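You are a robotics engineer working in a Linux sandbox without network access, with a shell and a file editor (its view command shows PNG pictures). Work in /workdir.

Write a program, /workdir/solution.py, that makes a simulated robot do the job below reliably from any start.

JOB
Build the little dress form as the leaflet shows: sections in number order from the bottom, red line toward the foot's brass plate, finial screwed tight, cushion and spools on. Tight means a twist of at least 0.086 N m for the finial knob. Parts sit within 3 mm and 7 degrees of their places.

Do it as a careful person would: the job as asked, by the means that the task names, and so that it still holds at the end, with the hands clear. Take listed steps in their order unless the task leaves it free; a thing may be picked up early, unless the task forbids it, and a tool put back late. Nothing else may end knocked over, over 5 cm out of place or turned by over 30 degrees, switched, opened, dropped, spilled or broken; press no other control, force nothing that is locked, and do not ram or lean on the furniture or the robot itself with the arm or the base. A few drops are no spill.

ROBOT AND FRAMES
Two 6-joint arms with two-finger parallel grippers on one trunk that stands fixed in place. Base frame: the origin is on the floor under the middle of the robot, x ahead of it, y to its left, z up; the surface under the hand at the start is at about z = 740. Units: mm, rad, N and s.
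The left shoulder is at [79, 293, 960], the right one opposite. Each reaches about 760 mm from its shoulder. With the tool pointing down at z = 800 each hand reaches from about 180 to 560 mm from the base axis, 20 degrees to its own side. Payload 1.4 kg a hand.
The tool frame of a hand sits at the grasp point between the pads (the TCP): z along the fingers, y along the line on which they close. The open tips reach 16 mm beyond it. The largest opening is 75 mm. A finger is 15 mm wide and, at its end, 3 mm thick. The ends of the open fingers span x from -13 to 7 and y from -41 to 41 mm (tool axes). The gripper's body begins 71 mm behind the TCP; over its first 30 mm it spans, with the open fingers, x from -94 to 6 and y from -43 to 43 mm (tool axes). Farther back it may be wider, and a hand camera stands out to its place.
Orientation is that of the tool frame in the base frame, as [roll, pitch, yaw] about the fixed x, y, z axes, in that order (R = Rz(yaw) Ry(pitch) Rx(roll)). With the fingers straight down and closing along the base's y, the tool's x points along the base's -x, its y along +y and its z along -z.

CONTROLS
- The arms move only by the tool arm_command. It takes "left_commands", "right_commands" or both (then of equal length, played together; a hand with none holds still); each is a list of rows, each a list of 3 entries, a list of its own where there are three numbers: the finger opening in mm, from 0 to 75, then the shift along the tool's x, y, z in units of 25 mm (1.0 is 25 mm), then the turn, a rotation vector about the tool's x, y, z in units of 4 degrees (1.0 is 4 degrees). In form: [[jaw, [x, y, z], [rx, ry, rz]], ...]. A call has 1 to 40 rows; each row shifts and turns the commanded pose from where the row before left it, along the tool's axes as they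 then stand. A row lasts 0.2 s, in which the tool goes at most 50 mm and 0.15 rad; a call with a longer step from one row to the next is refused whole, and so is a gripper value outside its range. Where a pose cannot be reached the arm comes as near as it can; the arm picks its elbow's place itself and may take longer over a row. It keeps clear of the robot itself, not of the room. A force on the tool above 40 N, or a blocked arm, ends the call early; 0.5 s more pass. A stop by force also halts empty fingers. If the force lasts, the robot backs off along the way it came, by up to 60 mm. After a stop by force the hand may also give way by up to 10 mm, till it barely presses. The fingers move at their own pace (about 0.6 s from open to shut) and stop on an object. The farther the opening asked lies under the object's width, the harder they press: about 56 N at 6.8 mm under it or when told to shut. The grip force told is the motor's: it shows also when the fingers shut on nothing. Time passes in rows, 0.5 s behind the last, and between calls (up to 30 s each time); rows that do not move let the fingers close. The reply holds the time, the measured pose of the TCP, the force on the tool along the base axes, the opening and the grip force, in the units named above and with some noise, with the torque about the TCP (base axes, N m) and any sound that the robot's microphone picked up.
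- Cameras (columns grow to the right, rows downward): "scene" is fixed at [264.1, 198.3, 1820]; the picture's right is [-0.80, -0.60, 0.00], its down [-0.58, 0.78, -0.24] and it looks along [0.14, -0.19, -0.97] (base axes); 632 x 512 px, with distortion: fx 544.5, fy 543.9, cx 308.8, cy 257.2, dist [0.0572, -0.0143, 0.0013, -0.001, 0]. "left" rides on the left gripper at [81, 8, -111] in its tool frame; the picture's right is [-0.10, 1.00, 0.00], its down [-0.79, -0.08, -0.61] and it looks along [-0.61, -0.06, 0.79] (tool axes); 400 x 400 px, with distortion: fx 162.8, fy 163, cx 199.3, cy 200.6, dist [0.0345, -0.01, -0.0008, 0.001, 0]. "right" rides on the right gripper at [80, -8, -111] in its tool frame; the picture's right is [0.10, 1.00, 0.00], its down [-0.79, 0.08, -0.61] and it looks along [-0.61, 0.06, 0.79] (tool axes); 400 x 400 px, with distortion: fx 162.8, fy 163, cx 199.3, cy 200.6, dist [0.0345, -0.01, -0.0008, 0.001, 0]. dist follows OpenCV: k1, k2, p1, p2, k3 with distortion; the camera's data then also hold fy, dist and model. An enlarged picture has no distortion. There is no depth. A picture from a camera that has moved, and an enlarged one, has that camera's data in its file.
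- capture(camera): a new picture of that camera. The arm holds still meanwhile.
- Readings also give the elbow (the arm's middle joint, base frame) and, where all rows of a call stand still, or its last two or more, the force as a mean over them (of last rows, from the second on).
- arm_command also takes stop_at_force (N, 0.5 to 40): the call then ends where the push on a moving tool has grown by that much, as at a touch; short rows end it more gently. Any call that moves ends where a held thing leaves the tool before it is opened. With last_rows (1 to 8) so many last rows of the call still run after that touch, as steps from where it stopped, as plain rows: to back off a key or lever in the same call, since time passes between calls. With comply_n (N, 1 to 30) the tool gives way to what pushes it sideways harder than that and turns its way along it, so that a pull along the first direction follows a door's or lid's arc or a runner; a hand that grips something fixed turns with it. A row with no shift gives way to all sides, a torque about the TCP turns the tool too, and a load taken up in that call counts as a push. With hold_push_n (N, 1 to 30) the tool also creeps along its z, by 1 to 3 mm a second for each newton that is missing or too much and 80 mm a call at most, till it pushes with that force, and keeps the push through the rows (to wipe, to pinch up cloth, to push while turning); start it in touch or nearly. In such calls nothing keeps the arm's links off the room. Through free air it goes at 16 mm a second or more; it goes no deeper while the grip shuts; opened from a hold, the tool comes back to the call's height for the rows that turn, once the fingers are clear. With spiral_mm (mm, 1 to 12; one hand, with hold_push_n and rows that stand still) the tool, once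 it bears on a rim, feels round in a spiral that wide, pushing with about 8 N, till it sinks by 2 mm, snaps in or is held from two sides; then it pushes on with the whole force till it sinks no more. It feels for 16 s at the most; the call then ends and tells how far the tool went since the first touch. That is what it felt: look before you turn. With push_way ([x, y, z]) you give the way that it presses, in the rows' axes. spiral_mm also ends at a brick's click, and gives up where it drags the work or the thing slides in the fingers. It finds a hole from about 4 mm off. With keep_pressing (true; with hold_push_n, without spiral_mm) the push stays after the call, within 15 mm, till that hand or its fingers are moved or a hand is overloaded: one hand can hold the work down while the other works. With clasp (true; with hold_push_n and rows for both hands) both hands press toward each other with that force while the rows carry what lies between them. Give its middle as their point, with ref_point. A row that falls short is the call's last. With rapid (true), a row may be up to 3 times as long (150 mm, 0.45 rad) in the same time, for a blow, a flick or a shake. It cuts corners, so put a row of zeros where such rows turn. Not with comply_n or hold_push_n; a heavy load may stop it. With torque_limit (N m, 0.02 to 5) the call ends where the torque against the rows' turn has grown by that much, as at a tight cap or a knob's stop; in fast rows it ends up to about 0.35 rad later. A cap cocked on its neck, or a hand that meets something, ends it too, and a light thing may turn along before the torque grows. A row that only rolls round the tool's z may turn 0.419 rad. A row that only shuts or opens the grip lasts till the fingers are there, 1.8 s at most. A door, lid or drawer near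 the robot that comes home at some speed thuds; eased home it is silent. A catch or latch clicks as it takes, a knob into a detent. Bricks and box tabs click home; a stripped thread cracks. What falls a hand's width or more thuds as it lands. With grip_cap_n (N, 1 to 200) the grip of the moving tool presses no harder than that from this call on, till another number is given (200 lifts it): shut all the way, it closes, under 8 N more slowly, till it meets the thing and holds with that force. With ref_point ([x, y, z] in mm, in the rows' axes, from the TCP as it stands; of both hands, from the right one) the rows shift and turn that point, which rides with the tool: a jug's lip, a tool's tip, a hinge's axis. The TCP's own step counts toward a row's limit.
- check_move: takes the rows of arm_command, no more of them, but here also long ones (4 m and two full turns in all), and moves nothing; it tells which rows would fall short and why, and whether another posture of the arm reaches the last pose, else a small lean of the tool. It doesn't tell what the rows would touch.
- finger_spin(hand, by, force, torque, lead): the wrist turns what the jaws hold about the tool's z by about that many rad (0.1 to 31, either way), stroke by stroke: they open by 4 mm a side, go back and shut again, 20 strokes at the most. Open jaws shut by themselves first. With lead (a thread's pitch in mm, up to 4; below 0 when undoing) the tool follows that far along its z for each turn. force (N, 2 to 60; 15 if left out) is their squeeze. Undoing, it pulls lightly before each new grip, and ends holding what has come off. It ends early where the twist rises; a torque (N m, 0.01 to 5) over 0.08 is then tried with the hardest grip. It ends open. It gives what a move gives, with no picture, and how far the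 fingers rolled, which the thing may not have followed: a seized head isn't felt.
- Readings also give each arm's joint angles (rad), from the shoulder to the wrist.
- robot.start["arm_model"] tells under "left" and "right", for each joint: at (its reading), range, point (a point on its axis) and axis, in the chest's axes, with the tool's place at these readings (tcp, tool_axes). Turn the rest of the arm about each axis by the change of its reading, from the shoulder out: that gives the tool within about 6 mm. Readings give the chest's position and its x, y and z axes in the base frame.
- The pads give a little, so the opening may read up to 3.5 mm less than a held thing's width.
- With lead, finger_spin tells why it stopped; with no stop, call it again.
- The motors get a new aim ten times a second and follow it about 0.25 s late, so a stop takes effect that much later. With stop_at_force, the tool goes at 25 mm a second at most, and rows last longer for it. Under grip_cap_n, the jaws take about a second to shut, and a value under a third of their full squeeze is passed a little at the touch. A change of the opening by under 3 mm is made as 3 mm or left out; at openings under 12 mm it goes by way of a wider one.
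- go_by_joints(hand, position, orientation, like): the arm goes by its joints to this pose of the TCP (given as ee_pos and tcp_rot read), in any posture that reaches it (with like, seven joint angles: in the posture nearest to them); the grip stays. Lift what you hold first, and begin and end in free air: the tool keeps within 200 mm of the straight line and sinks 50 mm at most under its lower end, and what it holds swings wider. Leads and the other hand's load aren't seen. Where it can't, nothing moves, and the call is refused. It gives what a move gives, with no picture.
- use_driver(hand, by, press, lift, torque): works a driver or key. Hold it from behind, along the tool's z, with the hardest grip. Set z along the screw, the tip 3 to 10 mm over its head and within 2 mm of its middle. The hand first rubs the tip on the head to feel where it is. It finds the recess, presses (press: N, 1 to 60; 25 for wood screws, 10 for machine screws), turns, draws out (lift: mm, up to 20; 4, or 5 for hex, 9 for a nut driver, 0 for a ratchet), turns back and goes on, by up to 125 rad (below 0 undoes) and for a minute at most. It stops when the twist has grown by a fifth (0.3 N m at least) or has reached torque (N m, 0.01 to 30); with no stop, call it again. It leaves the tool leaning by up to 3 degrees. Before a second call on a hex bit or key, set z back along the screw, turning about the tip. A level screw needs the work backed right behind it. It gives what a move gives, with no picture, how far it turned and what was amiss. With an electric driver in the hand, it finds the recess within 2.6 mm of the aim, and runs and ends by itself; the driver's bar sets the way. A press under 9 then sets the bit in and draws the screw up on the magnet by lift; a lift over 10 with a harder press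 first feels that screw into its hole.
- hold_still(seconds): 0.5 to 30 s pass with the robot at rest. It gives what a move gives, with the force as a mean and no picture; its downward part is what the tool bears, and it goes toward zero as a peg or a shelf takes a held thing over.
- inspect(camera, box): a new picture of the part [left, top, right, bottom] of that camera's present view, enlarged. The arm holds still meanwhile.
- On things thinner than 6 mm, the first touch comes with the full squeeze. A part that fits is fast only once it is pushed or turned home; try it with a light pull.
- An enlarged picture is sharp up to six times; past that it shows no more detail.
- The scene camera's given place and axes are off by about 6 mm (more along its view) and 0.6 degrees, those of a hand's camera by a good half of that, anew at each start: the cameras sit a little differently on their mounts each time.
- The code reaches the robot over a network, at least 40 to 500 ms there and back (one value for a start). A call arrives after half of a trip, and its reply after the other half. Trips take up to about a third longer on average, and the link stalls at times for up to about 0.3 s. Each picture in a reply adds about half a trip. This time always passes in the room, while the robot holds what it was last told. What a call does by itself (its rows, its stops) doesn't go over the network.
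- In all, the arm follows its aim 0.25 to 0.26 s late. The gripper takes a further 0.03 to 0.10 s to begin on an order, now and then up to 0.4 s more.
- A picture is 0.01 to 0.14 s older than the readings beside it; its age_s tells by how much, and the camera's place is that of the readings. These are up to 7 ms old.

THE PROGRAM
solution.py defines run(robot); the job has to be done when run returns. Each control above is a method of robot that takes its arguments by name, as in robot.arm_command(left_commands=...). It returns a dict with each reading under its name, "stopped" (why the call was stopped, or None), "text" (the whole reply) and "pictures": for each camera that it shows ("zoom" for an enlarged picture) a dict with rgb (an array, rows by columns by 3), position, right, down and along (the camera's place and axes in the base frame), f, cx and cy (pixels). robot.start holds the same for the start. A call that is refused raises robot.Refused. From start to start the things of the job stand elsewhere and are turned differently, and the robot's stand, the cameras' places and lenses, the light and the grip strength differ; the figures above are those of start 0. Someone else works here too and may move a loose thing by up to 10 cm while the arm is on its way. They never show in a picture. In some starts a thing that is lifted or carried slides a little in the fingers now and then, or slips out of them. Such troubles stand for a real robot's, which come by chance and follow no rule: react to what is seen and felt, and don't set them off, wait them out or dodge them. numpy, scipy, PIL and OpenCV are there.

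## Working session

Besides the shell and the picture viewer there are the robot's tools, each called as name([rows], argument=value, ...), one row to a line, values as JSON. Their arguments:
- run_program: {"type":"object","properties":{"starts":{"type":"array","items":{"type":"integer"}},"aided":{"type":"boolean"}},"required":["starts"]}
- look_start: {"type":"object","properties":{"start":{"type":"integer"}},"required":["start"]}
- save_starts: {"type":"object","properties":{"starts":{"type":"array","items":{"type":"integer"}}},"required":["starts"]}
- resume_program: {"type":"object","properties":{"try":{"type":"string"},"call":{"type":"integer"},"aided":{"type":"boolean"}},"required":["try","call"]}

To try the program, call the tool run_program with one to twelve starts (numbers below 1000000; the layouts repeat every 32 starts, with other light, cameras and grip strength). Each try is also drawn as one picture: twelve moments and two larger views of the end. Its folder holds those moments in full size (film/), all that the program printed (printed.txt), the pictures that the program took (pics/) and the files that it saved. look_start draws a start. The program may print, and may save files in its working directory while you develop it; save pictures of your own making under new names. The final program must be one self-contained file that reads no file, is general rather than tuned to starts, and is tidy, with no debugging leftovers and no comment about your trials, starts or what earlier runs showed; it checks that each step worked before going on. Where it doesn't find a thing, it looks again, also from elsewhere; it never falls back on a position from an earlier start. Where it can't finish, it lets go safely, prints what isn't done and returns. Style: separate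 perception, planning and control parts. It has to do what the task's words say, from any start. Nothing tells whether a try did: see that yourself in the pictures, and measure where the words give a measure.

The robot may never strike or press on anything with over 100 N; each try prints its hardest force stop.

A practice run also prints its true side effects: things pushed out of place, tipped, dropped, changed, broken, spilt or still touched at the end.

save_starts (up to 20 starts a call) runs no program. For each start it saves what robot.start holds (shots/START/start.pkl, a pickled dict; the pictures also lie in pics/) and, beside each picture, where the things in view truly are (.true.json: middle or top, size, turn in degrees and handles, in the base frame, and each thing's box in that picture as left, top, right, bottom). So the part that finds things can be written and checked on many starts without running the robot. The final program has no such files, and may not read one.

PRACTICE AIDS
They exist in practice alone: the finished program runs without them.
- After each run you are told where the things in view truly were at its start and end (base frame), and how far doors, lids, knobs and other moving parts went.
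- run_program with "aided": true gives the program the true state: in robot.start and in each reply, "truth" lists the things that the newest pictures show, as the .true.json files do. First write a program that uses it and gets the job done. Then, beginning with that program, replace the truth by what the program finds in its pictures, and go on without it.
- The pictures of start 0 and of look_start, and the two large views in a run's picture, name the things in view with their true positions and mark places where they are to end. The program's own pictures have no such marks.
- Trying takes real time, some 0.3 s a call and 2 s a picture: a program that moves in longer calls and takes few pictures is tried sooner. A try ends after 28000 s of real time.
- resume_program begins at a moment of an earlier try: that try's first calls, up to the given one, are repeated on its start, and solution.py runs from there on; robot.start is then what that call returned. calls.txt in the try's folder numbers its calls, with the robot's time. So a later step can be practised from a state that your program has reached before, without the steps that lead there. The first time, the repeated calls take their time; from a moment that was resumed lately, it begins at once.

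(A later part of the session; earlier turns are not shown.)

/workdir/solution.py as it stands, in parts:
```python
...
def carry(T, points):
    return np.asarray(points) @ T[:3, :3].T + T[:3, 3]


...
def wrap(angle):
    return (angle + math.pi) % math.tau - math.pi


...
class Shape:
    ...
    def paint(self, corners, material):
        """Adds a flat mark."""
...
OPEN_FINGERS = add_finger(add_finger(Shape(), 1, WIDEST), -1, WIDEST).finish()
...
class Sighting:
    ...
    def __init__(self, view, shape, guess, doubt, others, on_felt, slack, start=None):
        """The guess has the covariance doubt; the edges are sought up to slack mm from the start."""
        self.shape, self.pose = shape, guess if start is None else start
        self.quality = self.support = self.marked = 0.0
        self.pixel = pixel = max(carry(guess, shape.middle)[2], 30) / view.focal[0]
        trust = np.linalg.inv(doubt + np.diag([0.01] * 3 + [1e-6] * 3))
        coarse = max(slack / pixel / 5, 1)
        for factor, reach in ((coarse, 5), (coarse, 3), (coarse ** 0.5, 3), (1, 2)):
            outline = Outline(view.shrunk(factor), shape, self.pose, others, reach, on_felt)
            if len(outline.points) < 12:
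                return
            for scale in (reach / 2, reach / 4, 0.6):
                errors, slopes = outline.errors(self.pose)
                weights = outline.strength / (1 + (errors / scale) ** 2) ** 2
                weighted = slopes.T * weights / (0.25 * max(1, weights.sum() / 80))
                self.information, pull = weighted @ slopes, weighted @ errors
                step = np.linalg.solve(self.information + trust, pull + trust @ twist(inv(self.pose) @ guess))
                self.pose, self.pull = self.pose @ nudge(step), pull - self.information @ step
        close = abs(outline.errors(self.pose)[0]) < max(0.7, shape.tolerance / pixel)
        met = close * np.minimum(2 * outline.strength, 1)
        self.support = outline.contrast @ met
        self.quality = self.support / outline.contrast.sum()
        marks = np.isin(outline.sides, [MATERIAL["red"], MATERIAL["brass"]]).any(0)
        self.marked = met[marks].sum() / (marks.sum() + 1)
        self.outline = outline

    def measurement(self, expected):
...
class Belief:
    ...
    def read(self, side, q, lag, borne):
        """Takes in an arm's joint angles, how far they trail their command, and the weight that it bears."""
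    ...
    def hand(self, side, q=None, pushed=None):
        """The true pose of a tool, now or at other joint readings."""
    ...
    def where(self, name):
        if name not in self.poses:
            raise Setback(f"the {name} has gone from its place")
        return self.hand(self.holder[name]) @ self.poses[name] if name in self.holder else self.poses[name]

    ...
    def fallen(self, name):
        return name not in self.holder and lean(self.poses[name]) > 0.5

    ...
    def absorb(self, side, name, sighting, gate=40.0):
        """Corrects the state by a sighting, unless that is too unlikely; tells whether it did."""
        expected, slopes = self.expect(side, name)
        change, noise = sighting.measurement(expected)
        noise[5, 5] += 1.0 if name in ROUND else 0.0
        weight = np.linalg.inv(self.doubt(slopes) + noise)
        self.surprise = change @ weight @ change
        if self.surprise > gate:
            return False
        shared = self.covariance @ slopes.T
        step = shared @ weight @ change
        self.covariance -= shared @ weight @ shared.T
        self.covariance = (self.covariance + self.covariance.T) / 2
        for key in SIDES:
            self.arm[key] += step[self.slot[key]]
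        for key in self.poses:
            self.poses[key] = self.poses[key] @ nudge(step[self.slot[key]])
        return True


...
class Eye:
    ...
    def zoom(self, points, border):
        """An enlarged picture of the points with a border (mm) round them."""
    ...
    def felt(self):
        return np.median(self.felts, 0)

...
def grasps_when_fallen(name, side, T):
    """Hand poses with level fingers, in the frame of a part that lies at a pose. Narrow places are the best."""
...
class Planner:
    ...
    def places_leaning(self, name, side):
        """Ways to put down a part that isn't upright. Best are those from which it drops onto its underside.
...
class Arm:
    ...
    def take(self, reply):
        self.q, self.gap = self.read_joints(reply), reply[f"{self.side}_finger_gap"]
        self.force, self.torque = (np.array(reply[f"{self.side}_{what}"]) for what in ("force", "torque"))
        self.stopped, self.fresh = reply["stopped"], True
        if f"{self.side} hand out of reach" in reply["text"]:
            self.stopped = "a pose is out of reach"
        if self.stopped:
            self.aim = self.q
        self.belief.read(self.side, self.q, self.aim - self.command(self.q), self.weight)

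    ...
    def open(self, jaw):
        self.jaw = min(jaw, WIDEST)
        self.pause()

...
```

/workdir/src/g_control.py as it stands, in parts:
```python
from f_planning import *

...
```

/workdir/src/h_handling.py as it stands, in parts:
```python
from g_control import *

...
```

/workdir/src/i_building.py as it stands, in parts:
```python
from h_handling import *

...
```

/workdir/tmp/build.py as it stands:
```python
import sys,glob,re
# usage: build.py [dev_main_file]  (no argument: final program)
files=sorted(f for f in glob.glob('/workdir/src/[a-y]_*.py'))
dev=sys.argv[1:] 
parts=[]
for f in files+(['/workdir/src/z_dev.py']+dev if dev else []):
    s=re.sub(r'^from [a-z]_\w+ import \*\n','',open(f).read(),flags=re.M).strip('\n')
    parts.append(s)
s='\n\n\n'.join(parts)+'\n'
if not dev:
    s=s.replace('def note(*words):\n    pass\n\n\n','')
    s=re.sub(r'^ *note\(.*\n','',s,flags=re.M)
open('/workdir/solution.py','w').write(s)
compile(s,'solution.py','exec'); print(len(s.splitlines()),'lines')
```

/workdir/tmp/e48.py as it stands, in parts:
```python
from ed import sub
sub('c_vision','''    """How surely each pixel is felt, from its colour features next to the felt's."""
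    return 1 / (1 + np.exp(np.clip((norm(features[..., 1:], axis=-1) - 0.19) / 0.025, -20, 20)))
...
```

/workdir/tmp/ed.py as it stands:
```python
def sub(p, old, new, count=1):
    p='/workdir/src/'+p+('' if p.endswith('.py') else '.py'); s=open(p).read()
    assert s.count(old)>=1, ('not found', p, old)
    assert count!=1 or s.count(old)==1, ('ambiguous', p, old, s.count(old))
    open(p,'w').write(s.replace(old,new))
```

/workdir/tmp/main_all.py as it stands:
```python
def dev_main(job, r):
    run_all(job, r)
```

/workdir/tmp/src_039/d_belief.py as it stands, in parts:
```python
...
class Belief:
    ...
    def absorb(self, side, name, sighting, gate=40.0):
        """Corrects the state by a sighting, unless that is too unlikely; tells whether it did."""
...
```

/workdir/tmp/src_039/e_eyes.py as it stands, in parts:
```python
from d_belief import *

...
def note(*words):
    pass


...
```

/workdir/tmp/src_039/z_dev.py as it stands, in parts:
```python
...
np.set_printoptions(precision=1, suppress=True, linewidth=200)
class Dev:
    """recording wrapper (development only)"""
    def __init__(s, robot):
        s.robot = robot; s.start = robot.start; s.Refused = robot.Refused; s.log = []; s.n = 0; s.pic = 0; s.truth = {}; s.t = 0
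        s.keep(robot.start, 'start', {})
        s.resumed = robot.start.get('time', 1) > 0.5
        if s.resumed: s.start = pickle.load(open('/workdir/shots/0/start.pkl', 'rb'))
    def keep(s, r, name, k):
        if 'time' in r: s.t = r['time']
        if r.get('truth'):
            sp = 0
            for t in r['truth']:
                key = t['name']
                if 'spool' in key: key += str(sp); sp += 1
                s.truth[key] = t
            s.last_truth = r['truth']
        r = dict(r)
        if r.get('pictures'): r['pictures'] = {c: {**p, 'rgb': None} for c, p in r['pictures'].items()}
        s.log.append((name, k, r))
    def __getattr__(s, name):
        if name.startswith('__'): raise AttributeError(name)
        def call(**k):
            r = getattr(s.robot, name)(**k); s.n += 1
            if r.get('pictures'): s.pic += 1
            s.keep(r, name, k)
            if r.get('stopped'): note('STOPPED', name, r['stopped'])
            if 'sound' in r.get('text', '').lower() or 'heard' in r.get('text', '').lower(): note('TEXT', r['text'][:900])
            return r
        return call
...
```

```bash
cd /workdir && cat src/a_geometry.py src/b_shapes.py
```

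```text
"""Builds the little dress form with two soft arms and their wrist cameras.

Units are mm, rad and N. A pose is a 4 x 4 matrix; a twist is a shift followed by a rotation vector.
Each part has its origin in the middle of its underside, z up, and its front (red line, plate) at -y.
"""
import collections
import copy
import functools
import itertools
import math

import cv2
import numpy as np
from scipy import ndimage
from scipy.sparse.csgraph import dijkstra
from scipy.spatial import cKDTree
from scipy.spatial.transform import Rotation

# ======================================================================================================
# Geometry and kinematics
# ======================================================================================================

TABLE = 740.0
UP = np.array([0.0, 0.0, 1.0])
norm = np.linalg.norm


def rx(a):
    c, s = math.cos(a), math.sin(a)
    return np.array([[1, 0, 0], [0, c, -s], [0, s, c]])


def ry(a):
    c, s = math.cos(a), math.sin(a)
    return np.array([[c, 0, s], [0, 1, 0], [-s, 0, c]])


def rz(a):
    c, s = math.cos(a), math.sin(a)
    return np.array([[c, -s, 0], [s, c, 0], [0, 0, 1]])


def pose(R=np.eye(3), p=(0, 0, 0)):
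    T = np.eye(4)
    T[:3, :3], T[:3, 3] = R, p
    return T


def shift(x, y, z):
    return pose(p=(x, y, z))


def inv(T):
    return pose(T[:3, :3].T, -T[:3, :3].T @ T[:3, 3])


def carry(T, points):
    return np.asarray(points) @ T[:3, :3].T + T[:3, 3]


def nudge(t):
    """The pose of a twist."""
    return pose(cv2.Rodrigues(np.array(t[3:], float))[0], t[:3])


def twist(T):
    """The twist of a pose."""
    return np.concatenate([T[:3, 3], Rotation.from_matrix(T[:3, :3]).as_rotvec()])


def adjoint(T):
    """Takes small twists from the frame T to its parent frame."""
    x, y, z = T[:3, 3]
    A = np.zeros((6, 6))
    A[:3, :3] = A[3:, 3:] = T[:3, :3]
    A[:3, 3:] = np.array([[0, -z, y], [z, 0, -x], [-y, x, 0]]) @ T[:3, :3]
    return A


def blend(A, B, share):
    """The pose that lies a share of the straight way from A to B."""
    return A @ nudge(twist(inv(A) @ B) * share)


def wrap(angle):
    return (angle + math.pi) % math.tau - math.pi


def heading(T):
    return math.atan2(T[1, 0], T[0, 0])


def lean(T):
    """How far the z axis of a pose is off the vertical."""
    return math.acos(np.clip(T[2, 2], -1, 1))


def standing(x, y, yaw=0.0):
    return pose(rz(yaw), (x, y, TABLE))


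DOWN = np.diag([-1.0, 1.0, -1.0])


def tool(position, azimuth, tilt):
    """A hand whose fingers close level and point down, tilted forward along the azimuth."""
    return pose(rz(azimuth) @ ry(-tilt) @ DOWN, position)


SIDES = {"left": 1, "right": -1}
SHOULDER = {side: np.array([60.0, 300.0 * s, 960.0]) for side, s in SIDES.items()}
MOUNT = {side: pose(rz(math.pi / 2 + 0.0977 * s) @ rx(-0.659), (80.4, 7.87 * s, -110.8))
         for side, s in SIDES.items()}
UPPER_ARM, FOREARM, WRIST, HAND = 264.0, np.array([245.0, 0.0, 60.0]), 74.0, np.array([44.0, 0.0, 166.3])
JOINT_LOW = np.array([-2.5, -1.536, -1.15, -3.107, -1.536, -2.059])
JOINT_HIGH = np.array([2.5, 2.059, 1.483, -0.035, 1.536, 2.059])
# The elbow's angle from which on an arm counts as stretched.
STRETCHED = -0.6
LINK_MASS = np.array([1.4, 1.0, 0.4, 0.4, 0.9])


def chain(side, q):
    """The tool's pose, and a point on each joint's axis and that axis."""
    turned = rz(q[0])
    shoulder = SHOULDER[side] + turned[:, 0] * 20
    elbow = shoulder + (turned @ ry(q[1]))[:, 2] * UPPER_ARM
    wrist = elbow + turned @ ry(q[1] + q[2]) @ FOREARM
    pitched = turned @ ry(q[1] + q[2] + q[3])
    knuckle = wrist - pitched[:, 2] * WRIST
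    R = pitched @ rx(-q[4]) @ rz(-q[5]) @ DOWN
    points = np.array([SHOULDER[side], shoulder, elbow, wrist, knuckle, knuckle])
    axes = np.array([UP, turned[:, 1], turned[:, 1], turned[:, 1], -pitched[:, 0], R[:, 2]])
    return pose(R, knuckle + R @ HAND), points, axes


def forward(side, q):
    return chain(side, q)[0]


def joints(side, T):
    """The joint angles for a tool pose, and how far (rad) they stay inside their ranges."""
    knuckle = T[:3, 3] - T[:3, :3] @ HAND - SHOULDER[side]
    turn = math.atan2(knuckle[1], knuckle[0])
    M = rz(-turn) @ T[:3, :3] @ DOWN
    pitch = math.atan2(M[0, 2], M[2, 2])
    out = math.hypot(knuckle[0], knuckle[1]) - 20 + WRIST * math.sin(pitch)
    high = knuckle[2] + WRIST * math.cos(pitch)
    forearm = math.hypot(FOREARM[0], FOREARM[2])
    cosine = (out ** 2 + high ** 2 - UPPER_ARM ** 2 - forearm ** 2) / (2 * UPPER_ARM * forearm)
    bend = math.acos(max(-1.0, min(1.0, cosine)))
    lift = math.atan2(out, high) - math.atan2(forearm * math.sin(bend), UPPER_ARM + forearm * math.cos(bend))
    elbow = bend - math.atan2(FOREARM[0], FOREARM[2])
    q = np.array([turn, lift, elbow, pitch - lift - elbow, math.asin(max(-1.0, min(1.0, M[1, 2]))),
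                  math.atan2(-M[1, 0], M[1, 1])])
    return q, min((q - JOINT_LOW).min(), (JOINT_HIGH - q).min())


def gravity_torques(T, points, axes, load):
    """What the arm's own weight and a load at the tool put on each joint, in N m."""
    masses = np.array([(points[1] + points[2]) / 2, (points[2] + points[3]) / 2, points[3], points[4],
                       points[4] + T[:3, 2] * 55])
    torques = -0.001 * load * np.cross(axes, T[:3, 3] - points)[:, 2]
    for joint, first in ((1, 0), (2, 1), (3, 3), (4, 4)):
        x, y, _ = LINK_MASS[first:] @ (masses[first:] - points[joint])
        torques[joint] += (axes[joint, 1] * x - axes[joint, 0] * y) * 0.00981
    return torques
from a_geometry import *

# ======================================================================================================
# Models of the parts and of the hand
# ======================================================================================================

# Colour of each material next to the felt's: log brightness, log red/green, log blue/green.
COLOURS = {
    "felt": (0.0, 0.0, 0.0), "cork": (0.48, 0.56, -0.24), "linen": (0.5, 0.38, 0.07), "peg": (0.8, 0.41, -0.01),
    "red": (-0.21, 1.5, 0.07), "wood": (-0.19, 0.68, -0.12), "dark wood": (-0.52, 0.65, -0.21),
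    "iron": (-0.42, 0.38, 0.17), "dark iron": (-1.0, 0.28, 0.15), "brass": (0.0, 0.65, -0.95),
    "steel": (0.0, 0.33, 0.1), "cream": (0.92, 0.37, 0.14), "velvet": (-0.09, 1.25, 0.26),
    "blue": (0.0, -0.08, 0.68), "yellow": (0.16, 0.5, -0.88), "hole": (-1.2, 0.4, 0.0),
    "gripper": (-0.7, 0.33, 0.2),
}
MATERIAL = {name: i for i, name in enumerate(COLOURS)}
PALETTE = np.array(list(COLOURS.values()))


def oval(half_width, front=None, back=None, power=2.0, corners=32):
    front = half_width if front is None else front
    back = front if back is None else back
    angle = np.arange(corners) * math.tau / corners
    c, s = np.cos(angle), np.sin(angle)
    return np.column_stack([half_width * np.sign(c) * abs(c) ** (2 / power),
                            np.where(s < 0, front, back) * np.sign(s) * abs(s) ** (2 / power)])


def disc(radius, corners=24):
    return oval(radius, corners=corners)


def rectangle(x0, x1, y0, y1):
    return np.array([[x1, y1], [x0, y1], [x0, y0], [x1, y0]], float)


def square(half):
    return rectangle(-half, half, -half, half)


class Shape:
    """A coloured triangle mesh that knows which of its edges show in a picture."""

    def __init__(self, tolerance=0.35):
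        """The real edges may lie off the model's by the tolerance."""
        self.vertices, self.faces, self.materials, self.edges, self.tolerance = [], [], [], [], tolerance

    def loft(self, rings, at=(0, 0), underside=None):
        """Adds a solid. A ring is (z, outline, material from there on, whether the ring is a sharp edge)."""
        n, first, face0 = len(rings[0][1]), len(self.vertices), len(self.faces)
        for z, outline, _, _ in rings:
            self.vertices += [(x, y, z) for x, y in outline + at]
        self.vertices += [(*(outline.mean(0) + at), z) for z, outline, _, _ in (rings[-1], rings[0])]
        top, last = len(self.vertices) - 2, len(rings) - 1
        lid = face0 + 2 * n * last
        for k, (_, _, material, sharp) in enumerate(rings):
            for i in range(n):
                a, b = first + k * n + i, first + k * n + (i + 1) % n
                above = face0 + 2 * (k * n + i) if k < last else lid + i
                below = face0 + 2 * ((k - 1) * n + i) + 1 if k else lid + n + i
                self.edges.append((a, b, above, below, sharp))
                new = [(a, b, top)]
                if k < last:
                    new = [(a, b, b + n), (a, b + n, a + n)]
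                    self.edges.append((a, a + n, above + 1, face0 + 2 * (k * n + (i - 1) % n), False))
                self.faces += new
                self.materials += [MATERIAL[material]] * len(new)
        self.faces += [(first + (i + 1) % n, first + i, top + 1) for i in range(n)]
        self.materials += [MATERIAL[underside or rings[0][2]]] * n
        return self

    def paint(self, corners, material):
        """Adds a flat mark."""
        n, first, face = len(corners), len(self.vertices), len(self.faces)
        self.vertices += corners
        self.faces += [(first, first + i, first + i + 1) for i in range(1, n - 1)]
        self.materials += [MATERIAL[material]] * (n - 2)
        self.edges += [(first + i, first + (i + 1) % n, face, face, True) for i in range(n)]
        return self

    def finish(self):
        """Freezes the mesh and spreads points over it: few for rating colours, many for keeping clear of it."""
        self.vertices, self.faces = np.array(self.vertices, float), np.array(self.faces)
        self.materials, self.edges = np.array(self.materials), np.array(self.edges, int)
        a, b, c = self.vertices[self.faces].transpose(1, 0, 2)
        self.normals = np.cross(b - a, c - a)
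        areas = norm(self.normals, axis=1) / 2
        self.normals /= 2 * areas[:, None] + 1e-12
        self.low, self.high = self.vertices.min(0), self.vertices.max(0)
        self.middle, self.height = np.array([0, 0, (self.low[2] + self.high[2]) / 2]), self.high[2]
        self.radius, self.size = norm(self.vertices[:, :2], axis=1).max(), norm(self.high - self.low)
        total = np.cumsum(areas * (self.materials != MATERIAL["hole"]))

        def scatter(count):
            face = np.searchsorted(total, (np.arange(count) + 0.5) / count * total[-1])
            u, v = (np.arange(count)[:, None] * [0.7548777, 0.5698403] % 1).T[:, :, None]
            return a[face] + np.sqrt(u) * ((b - a)[face] * v + (c - a)[face] * (1 - v)), face

        self.patches, face = scatter(240)
        self.patch_normals, self.patch_materials = self.normals[face], self.materials[face]
        self.patch_area = total[-1] / 240
        self.skin = np.vstack([self.vertices, scatter(int(total[-1] / 30))[0]])
        self.centre = self.patches.mean(0)
        return self

    def resting(self, R):
        """The pose with a turn in which the shape lies on the plane z = 0, with its middle over the origin."""
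        return pose(R, [*-(R @ self.middle)[:2], -(self.vertices @ R[2]).min()])

    def topples(self, azimuth, slant):
        """The slant in which the shape comes to rest from another one, with the same side of it raised."""
        slants = np.linspace(0, math.pi, 61)
        ups = np.column_stack([np.sin(slants), 0 * slants, np.cos(slants)]) @ rz(-azimuth)
        heights, k = ((self.centre - self.vertices) @ ups.T).max(0), abs(slants - slant).argmin()
        while (lowest := min(range(max(k - 1, 0), min(k + 2, 61)), key=heights.__getitem__)) != k:
            k = lowest
        return slants[k]


# Half width, front and back of the form at each joint between sections, and half way up each section.
SEAMS = [(43, 27, 29), (43.5, 27, 31), (41, 26, 29), (35, 24, 24), (31, 22, 20), (34, 25, 22), (38, 34, 24),
         (41, 26, 24)]
BELLIES = [(43.7, 27.3, 30.3), (42.6, 26.7, 30.3), (38.4, 25.3, 26.7), (33.4, 23.2, 22.2), (32.9, 23.7, 21.4),
           (36.3, 29.9, 23.5), (39.9, 30.4, 24.5)]
SECTION, PEG, PEGS = 21.0, 8.0, ((-16.0, 4.0), (16.0, 2.75))
PIN = 62.6


def contour(half_width, front, back):
    return oval(half_width, front, back, 2.37)


def with_mark(shape, z, front):
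    return shape.paint([(x, y - front, z + 0.02) for x, y in ((0, 0.6), (4, 7.1), (-4, 7.1))], "red")


def with_line(shape, *ridge):
    """Draws the red line up the front, through points (z, front)."""
    for low, high in zip(ridge, ridge[1:]):
        shape.paint([(x, -0.1 - front, z) for x, (z, front) in ((-0.9, low), (0.9, low), (0.9, high), (-0.9, high))], "red")
    return shape


def with_pegs(shape, z):
    for x, r in PEGS:
        shape.loft([(z, disc(r, 12), "linen", 0), (z + PEG - 1.35, disc(r, 12), "peg", 0),
                    (z + PEG, disc(r - 1.35, 12), "peg", 0)], (x, 0))
    return shape


def with_holes(shape, pegs=PEGS):
    for x, r in pegs:
        shape.paint([(x + u, v, -0.02) for u, v in disc(r + 0.4, 12)[::-1]], "hole")
    return shape


def section_shape(number):
    shape = Shape().loft([(0, contour(*SEAMS[number - 1]), "linen", 1),
                          (SECTION / 2, contour(*BELLIES[number - 1]), "linen", 0),
                          (SECTION, contour(*SEAMS[number]), "cork", 1)], underside="cork")
    with_line(shape, (0, SEAMS[number - 1][1]), (SECTION / 2, BELLIES[number - 1][1]), (SECTION, SEAMS[number][1]))
    return with_mark(with_pegs(with_holes(shape), SECTION), SECTION, SEAMS[number][1])


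def board_shape():
    rim = np.array(SEAMS[0])
    shape = Shape().loft([(0, contour(*rim - 5.9), "dark wood", 1), (7, contour(*rim), "dark wood", 0),
                          (18, contour(*rim), "wood", 1)])
    return with_mark(with_pegs(shape, 18), 18, rim[1])


def shoulder_shape():
    shape = Shape().loft([(0, contour(*SEAMS[7]), "linen", 1), (9, contour(43.5, 22.4, 23.1), "linen", 0),
                          (14.2, contour(35.6, 19.8, 21), "linen", 0), (21, contour(19, 16, 17), "cork", 1)],
                         underside="cork")
    shape.loft([(21, disc(3, 12), "steel", 0), (46, disc(3, 12), "steel", 0), (46.8, disc(2, 12), "steel", 0)])
    return with_mark(with_line(with_holes(shape), (0, SEAMS[7][1]), (9, 22.4), (14.2, 19.8), (21, 16)), 21, 16)


def neck_shape():
    return Shape().loft([(0, disc(15.5), "linen", 1), (18, disc(13), "cream", 1), (18, disc(3.7), "hole", 1),
                         (1, disc(3.7), "hole", 0)])


def spool_shape(thread):
    return Shape(0.55).loft([(0, disc(14.55), "linen", 1), (3, disc(14.4), thread, 1), (29, disc(14.4), "linen", 1),
                             (32, disc(14.55), "cream", 1), (32, disc(3.8), "hole", 1), (1, disc(3.8), "hole", 0)])


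def finial_shape():
    knob = [(z, disc(r), "wood", 0) for z, r in ((13.1, 7.6), (15, 6.8), (20.2, 9.3), (23.9, 8.3), (28, 4.8))]
    shape = Shape().loft([(0, disc(14), "dark wood", 1), (10, disc(14), "wood", 1), *knob])
    return with_holes(shape, [(0.0, 2.5)])


def cushion_shape():
    outside = [(10 + 10 * math.sin(a), disc(21.2 + 7.7 * math.cos(a)), "velvet", 0)
               for a in np.radians([-90, -55, -25, 0, 25, 55, 90])]
    return Shape(0.9).loft([*outside, (20, disc(14.9), "hole", 1), (0.1, disc(14.9), "felt", 0)])


def foot_shape():
    def plate(inset):
        return oval(86.7 - inset, 57.7 - inset, corners=48)

    shape = Shape().loft([(0, plate(0), "dark iron", 1), (8.25, plate(0), "iron", 0), (12, plate(4.8), "iron", 0)])
    shape.loft([(12, square(10), "dark iron", 1), (32, square(10), "iron", 1), (32, square(6.1), "dark iron", 1),
                (13, square(6.1), "dark iron", 0)])
    for x in (-PIN, PIN):
        shape.loft([(12, disc(2.55, 12), "steel", 0), (44.9, disc(2.55, 12), "cream", 0),
                    (46.4, disc(1.05, 12), "cream", 0)], (x, 0))
    return shape.paint([(x, y, 12.5) for x, y in rectangle(-20, 20, -50, -37.1)], "brass")


def pole_shape():
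    turned = [(17.8, 12.45, "dark wood", 1), (22.6, 12.45, "wood", 0), (26.5, 9.0, "dark wood", 0),
              (38, 11.75, "dark wood", 0), (71.4, 9.9, "dark wood", 0), (75.4, 12.5, "dark wood", 0),
              (80, 12.5, "wood", 1)]
    shape = Shape().loft([(0, square(5.7), "dark wood", 1), (17.8, square(5.7), "wood", 0)])
    shape.loft([(z, disc(r), material, sharp) for z, r, material, sharp in turned])
    return shape.loft([(80, square(5.7), "dark wood", 1), (92.7, square(5.7), "wood", 1)])


SECTIONS = [f"section {number}" for number in range(1, 8)]
SHAPES = {name: shape.finish() for name, shape in {
    "foot": foot_shape(), "blue spool": spool_shape("blue"), "cushion": cushion_shape(),
    "yellow spool": spool_shape("yellow"), "pole": pole_shape(), "hem board": board_shape(),
    **{name: section_shape(number + 1) for number, name in enumerate(SECTIONS)},
    "shoulder": shoulder_shape(), "neck": neck_shape(), "finial": finial_shape()}.items()}
ROUND = {"blue spool", "yellow spool", "cushion", "neck", "finial"}


def falls_of(name):
    """The attitudes, other than upright, in which a part can come to lie."""
    shape, either_way_up = SHAPES[name], name in ("blue spool", "yellow spool", "cushion", "pole")
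    poses = [shape.resting(rx(angle)) for angle in np.radians(np.arange(0, 360, 3))]
    heights = np.array([carry(T, shape.centre)[2] for T in poses])
    stable = heights == ndimage.minimum_filter1d(heights, 9, mode="wrap")
    last = 0 if name == "foot" else 40 if either_way_up else 60 if name in ROUND else 100
    return [poses[k][:3, :3] for k in np.flatnonzero(stable) if 20 <= k <= last]


FALLS = {name: falls_of(name) for name in SHAPES}

# A finger's cross sections: the tool's z, its back edge (x), and its inner and outer face (y) when shut.
FINGER = [(-62, -90, 3.8, 23), (-53, -90, 3.5, 23), (-44, -65.6, 2.7, 21.4), (-33, -48.2, 2.0, 16.6),
          (-20, -36.7, 1.3, 11.2), (-7, -25.2, 0.5, 6.7), (4, -15.4, 0, 5.0), (16, -4.5, 0, 2.7)]
FINGER_FRONT, TIP, WIDEST = 7.0, 16.0, 75.0


def add_finger(shape, sign, gap):
    def outline(back, inner, outer):
        return rectangle(back, FINGER_FRONT, *sorted((sign * (gap / 2 + inner), sign * (gap / 2 + outer))))

    return shape.loft([(z, outline(*rest), "gripper", 0) for z, *rest in FINGER])


@functools.lru_cache(None)
def finger_shapes(gap):
    return [add_finger(Shape(), sign, gap).finish() for sign in (1, -1)]


OPEN_FINGERS = add_finger(add_finger(Shape(), 1, WIDEST), -1, WIDEST).finish()
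PALM = [Shape().loft([(z, outline, "gripper", 0) for z in span]).finish() for span, outline in (
    ((-101, -58), rectangle(-94, 12, -62, 62)), ((-160, -101), disc(36, 12) + [-44, 0]))]
```

```bash
cd /workdir/tmp && for n in 306 951 1175 1327 1535 1952; do sed -n ${n}p ../solution.py; done; cat ed.py
```

```text
        shape.paint([(x, -0.1 - front, z) for x, (z, front) in ((-0.9, low), (0.9, low), (0.9, high), (-0.9, high))], "red")
        view = self.zoom(carry(self.belief.hand(self.side), OPEN_FINGERS.vertices[OPEN_FINGERS.vertices[:, 2] > -25]), 3)
    top = cv2.fillConvexPoly(np.zeros(felt.shape, np.uint8), cv2.convexHull(cv2.findNonZero(felt.astype(np.uint8))), 1) > 0
    bench = [(163, y, z) for y in across for z in range(760, 857, 9)] + [(x, y, 857) for y in across for x in range(64, 164, 9)]
            return grasps_when_fallen(name, side, self.belief.where(name)), self.places_leaning(name, side) * (way == "lift")
        least, most = (3, grasp.opening - 3) if belief.fallen(name) else (0.85 * grasp.width - 2, 1.05 * grasp.width + 2.5)
def sub(p, old, new, count=1):
    p='/workdir/src/'+p+('' if p.endswith('.py') else '.py'); s=open(p).read()
    assert s.count(old)>=1, ('not found', p, old)
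    assert count!=1 or s.count(old)==1, ('ambiguous', p, old, s.count(old))
    open(p,'w').write(s.replace(old,new))
```

```bash
cd /workdir/tmp && cat > e55.py <<'EOF'
from ed import sub
sub('b_shapes','''        shape.paint([(x, -0.1 - front, z) for x, (z, front) in ((-0.9, low), (0.9, low), (0.9, high), (-0.9, high))], "red")
''','''        corners = (-0.9, low), (0.9, low), (0.9, high), (-0.9, high)
        shape.paint([(x, -0.1 - front, z) for x, (z, front) in corners], "red")
''')
sub('e_eyes','''        view = self.zoom(carry(self.belief.hand(self.side), OPEN_FINGERS.vertices[OPEN_FINGERS.vertices[:, 2] > -25]), 3)
''','''        tips = OPEN_FINGERS.vertices[OPEN_FINGERS.vertices[:, 2] > -25]
        view = self.zoom(carry(self.belief.hand(self.side), tips), 3)
''')
sub('e_eyes','''    top = cv2.fillConvexPoly(np.zeros(felt.shape, np.uint8), cv2.convexHull(cv2.findNonZero(felt.astype(np.uint8))), 1) > 0
''','''    edge = cv2.convexHull(cv2.findNonZero(felt.astype(np.uint8)))
    top = cv2.fillConvexPoly(np.zeros(felt.shape, np.uint8), edge, 1) > 0
''')
sub('f_planning','''    bench = [(163, y, z) for y in across for z in range(760, 857, 9)] + [(x, y, 857) for y in across for x in range(64, 164, 9)]
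''','''    bench = [(163, y, z) for y in across for z in range(760, 857, 9)]
    bench += [(x, y, 857) for y in across for x in range(64, 164, 9)]
''')
sub('f_planning','''            return grasps_when_fallen(name, side, self.belief.where(name)), self.places_leaning(name, side) * (way == "lift")
''','''            targets = self.places_leaning(name, side) if way == "lift" else []
            return grasps_when_fallen(name, side, self.belief.where(name)), targets
''')
sub('h_handling','''        least, most = (3, grasp.opening - 3) if belief.fallen(name) else (0.85 * grasp.width - 2, 1.05 * grasp.width + 2.5)
''','''        least, most = 0.85 * grasp.width - 2, 1.05 * grasp.width + 2.5
        if belief.fallen(name):
            least, most = 3, grasp.opening - 3
''')
sub('a_geometry','''def wrap(angle):
    return (angle + math.pi) % math.tau - math.pi


''','')
sub('z_dev','''class Dev:''','''def wrap(angle): return (angle + math.pi) % math.tau - math.pi
class Dev:''')
sub('g_control','''        self.force, self.torque = (np.array(reply[f"{self.side}_{what}"]) for what in ("force", "torque"))
        self.stopped, self.fresh = reply["stopped"], True
''','''        self.force = np.array(reply[f"{self.side}_force"])  # dev
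        self.torque, self.stopped, self.fresh = reply[f"{self.side}_torque"], reply["stopped"], True
''')
sub('c_vision','''        self.outline = outline
''','''        self.outline = outline  # dev
''')
sub('d_belief','''        self.surprise = change @ weight @ change
        if self.surprise > gate:
''','''        self.surprise = change @ weight @ change  # dev
        if change @ weight @ change > gate:
''')
s=open('build.py').read()
s=s.replace('''    s=re.sub(r'^ *note\\(.*\\n','',s,flags=re.M)
''','''    s=re.sub(r'^ *note\\(.*\\n','',s,flags=re.M)
    s=re.sub(r'^.*# dev\\n','',s,flags=re.M)
''')
open('build.py','w').write(s)
EOF
python3 e55.py && cd .. && python3 tmp/build.py && python3 tmp/lint.py | tail -4; grep -n "note\|dev" solution.py | head; grep -n "ok = \|return ok" solution.py; python3 -m pyflakes solution.py 2>&1 | head -5
```

```text
2447 lines
unused globals ['falls_of', 'outline', 'run', 'section_shape']
self attrs undefined ['items', 'values']
never used ['falls_of', 'outline', 'plate', 'run', 'scatter', 'section_shape', 'share']
long lines []
899:    def develop(self, picture):
906:        self.wide = self.develop(self.robot.capture(camera=self.side)["pictures"][self.side])
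922:        return self.develop(self.robot.inspect(camera=self.side, box=box)["pictures"]["zoom"])
952:        ok = sighting.quality > 0.45 and self.belief.absorb(self.side, None, sighting)
953:        return ok
978:        ok = sighting.quality > least and sighting.support > 10 and self.belief.absorb(self.side, name, sighting)
981:        return ok
python3.13: No module named pyflakes
```

```bash
cd /workdir/tmp && cat > e56.py <<'EOF'
from ed import sub
sub('e_eyes','''        ok = sighting.quality > 0.45 and self.belief.absorb(self.side, None, sighting)
        note("fingers", self.side, sighting, ok)
        return ok
''','''        if sighting.quality > 0.45:
            self.belief.absorb(self.side, None, sighting)
        note("fingers", self.side, sighting)
''')
EOF
python3 e56.py && cd .. && python3 tmp/build.py tmp/main_all.py && rm -rf tmp/src_041 && cp -r src tmp/src_041
```

```text
2609 lines
```

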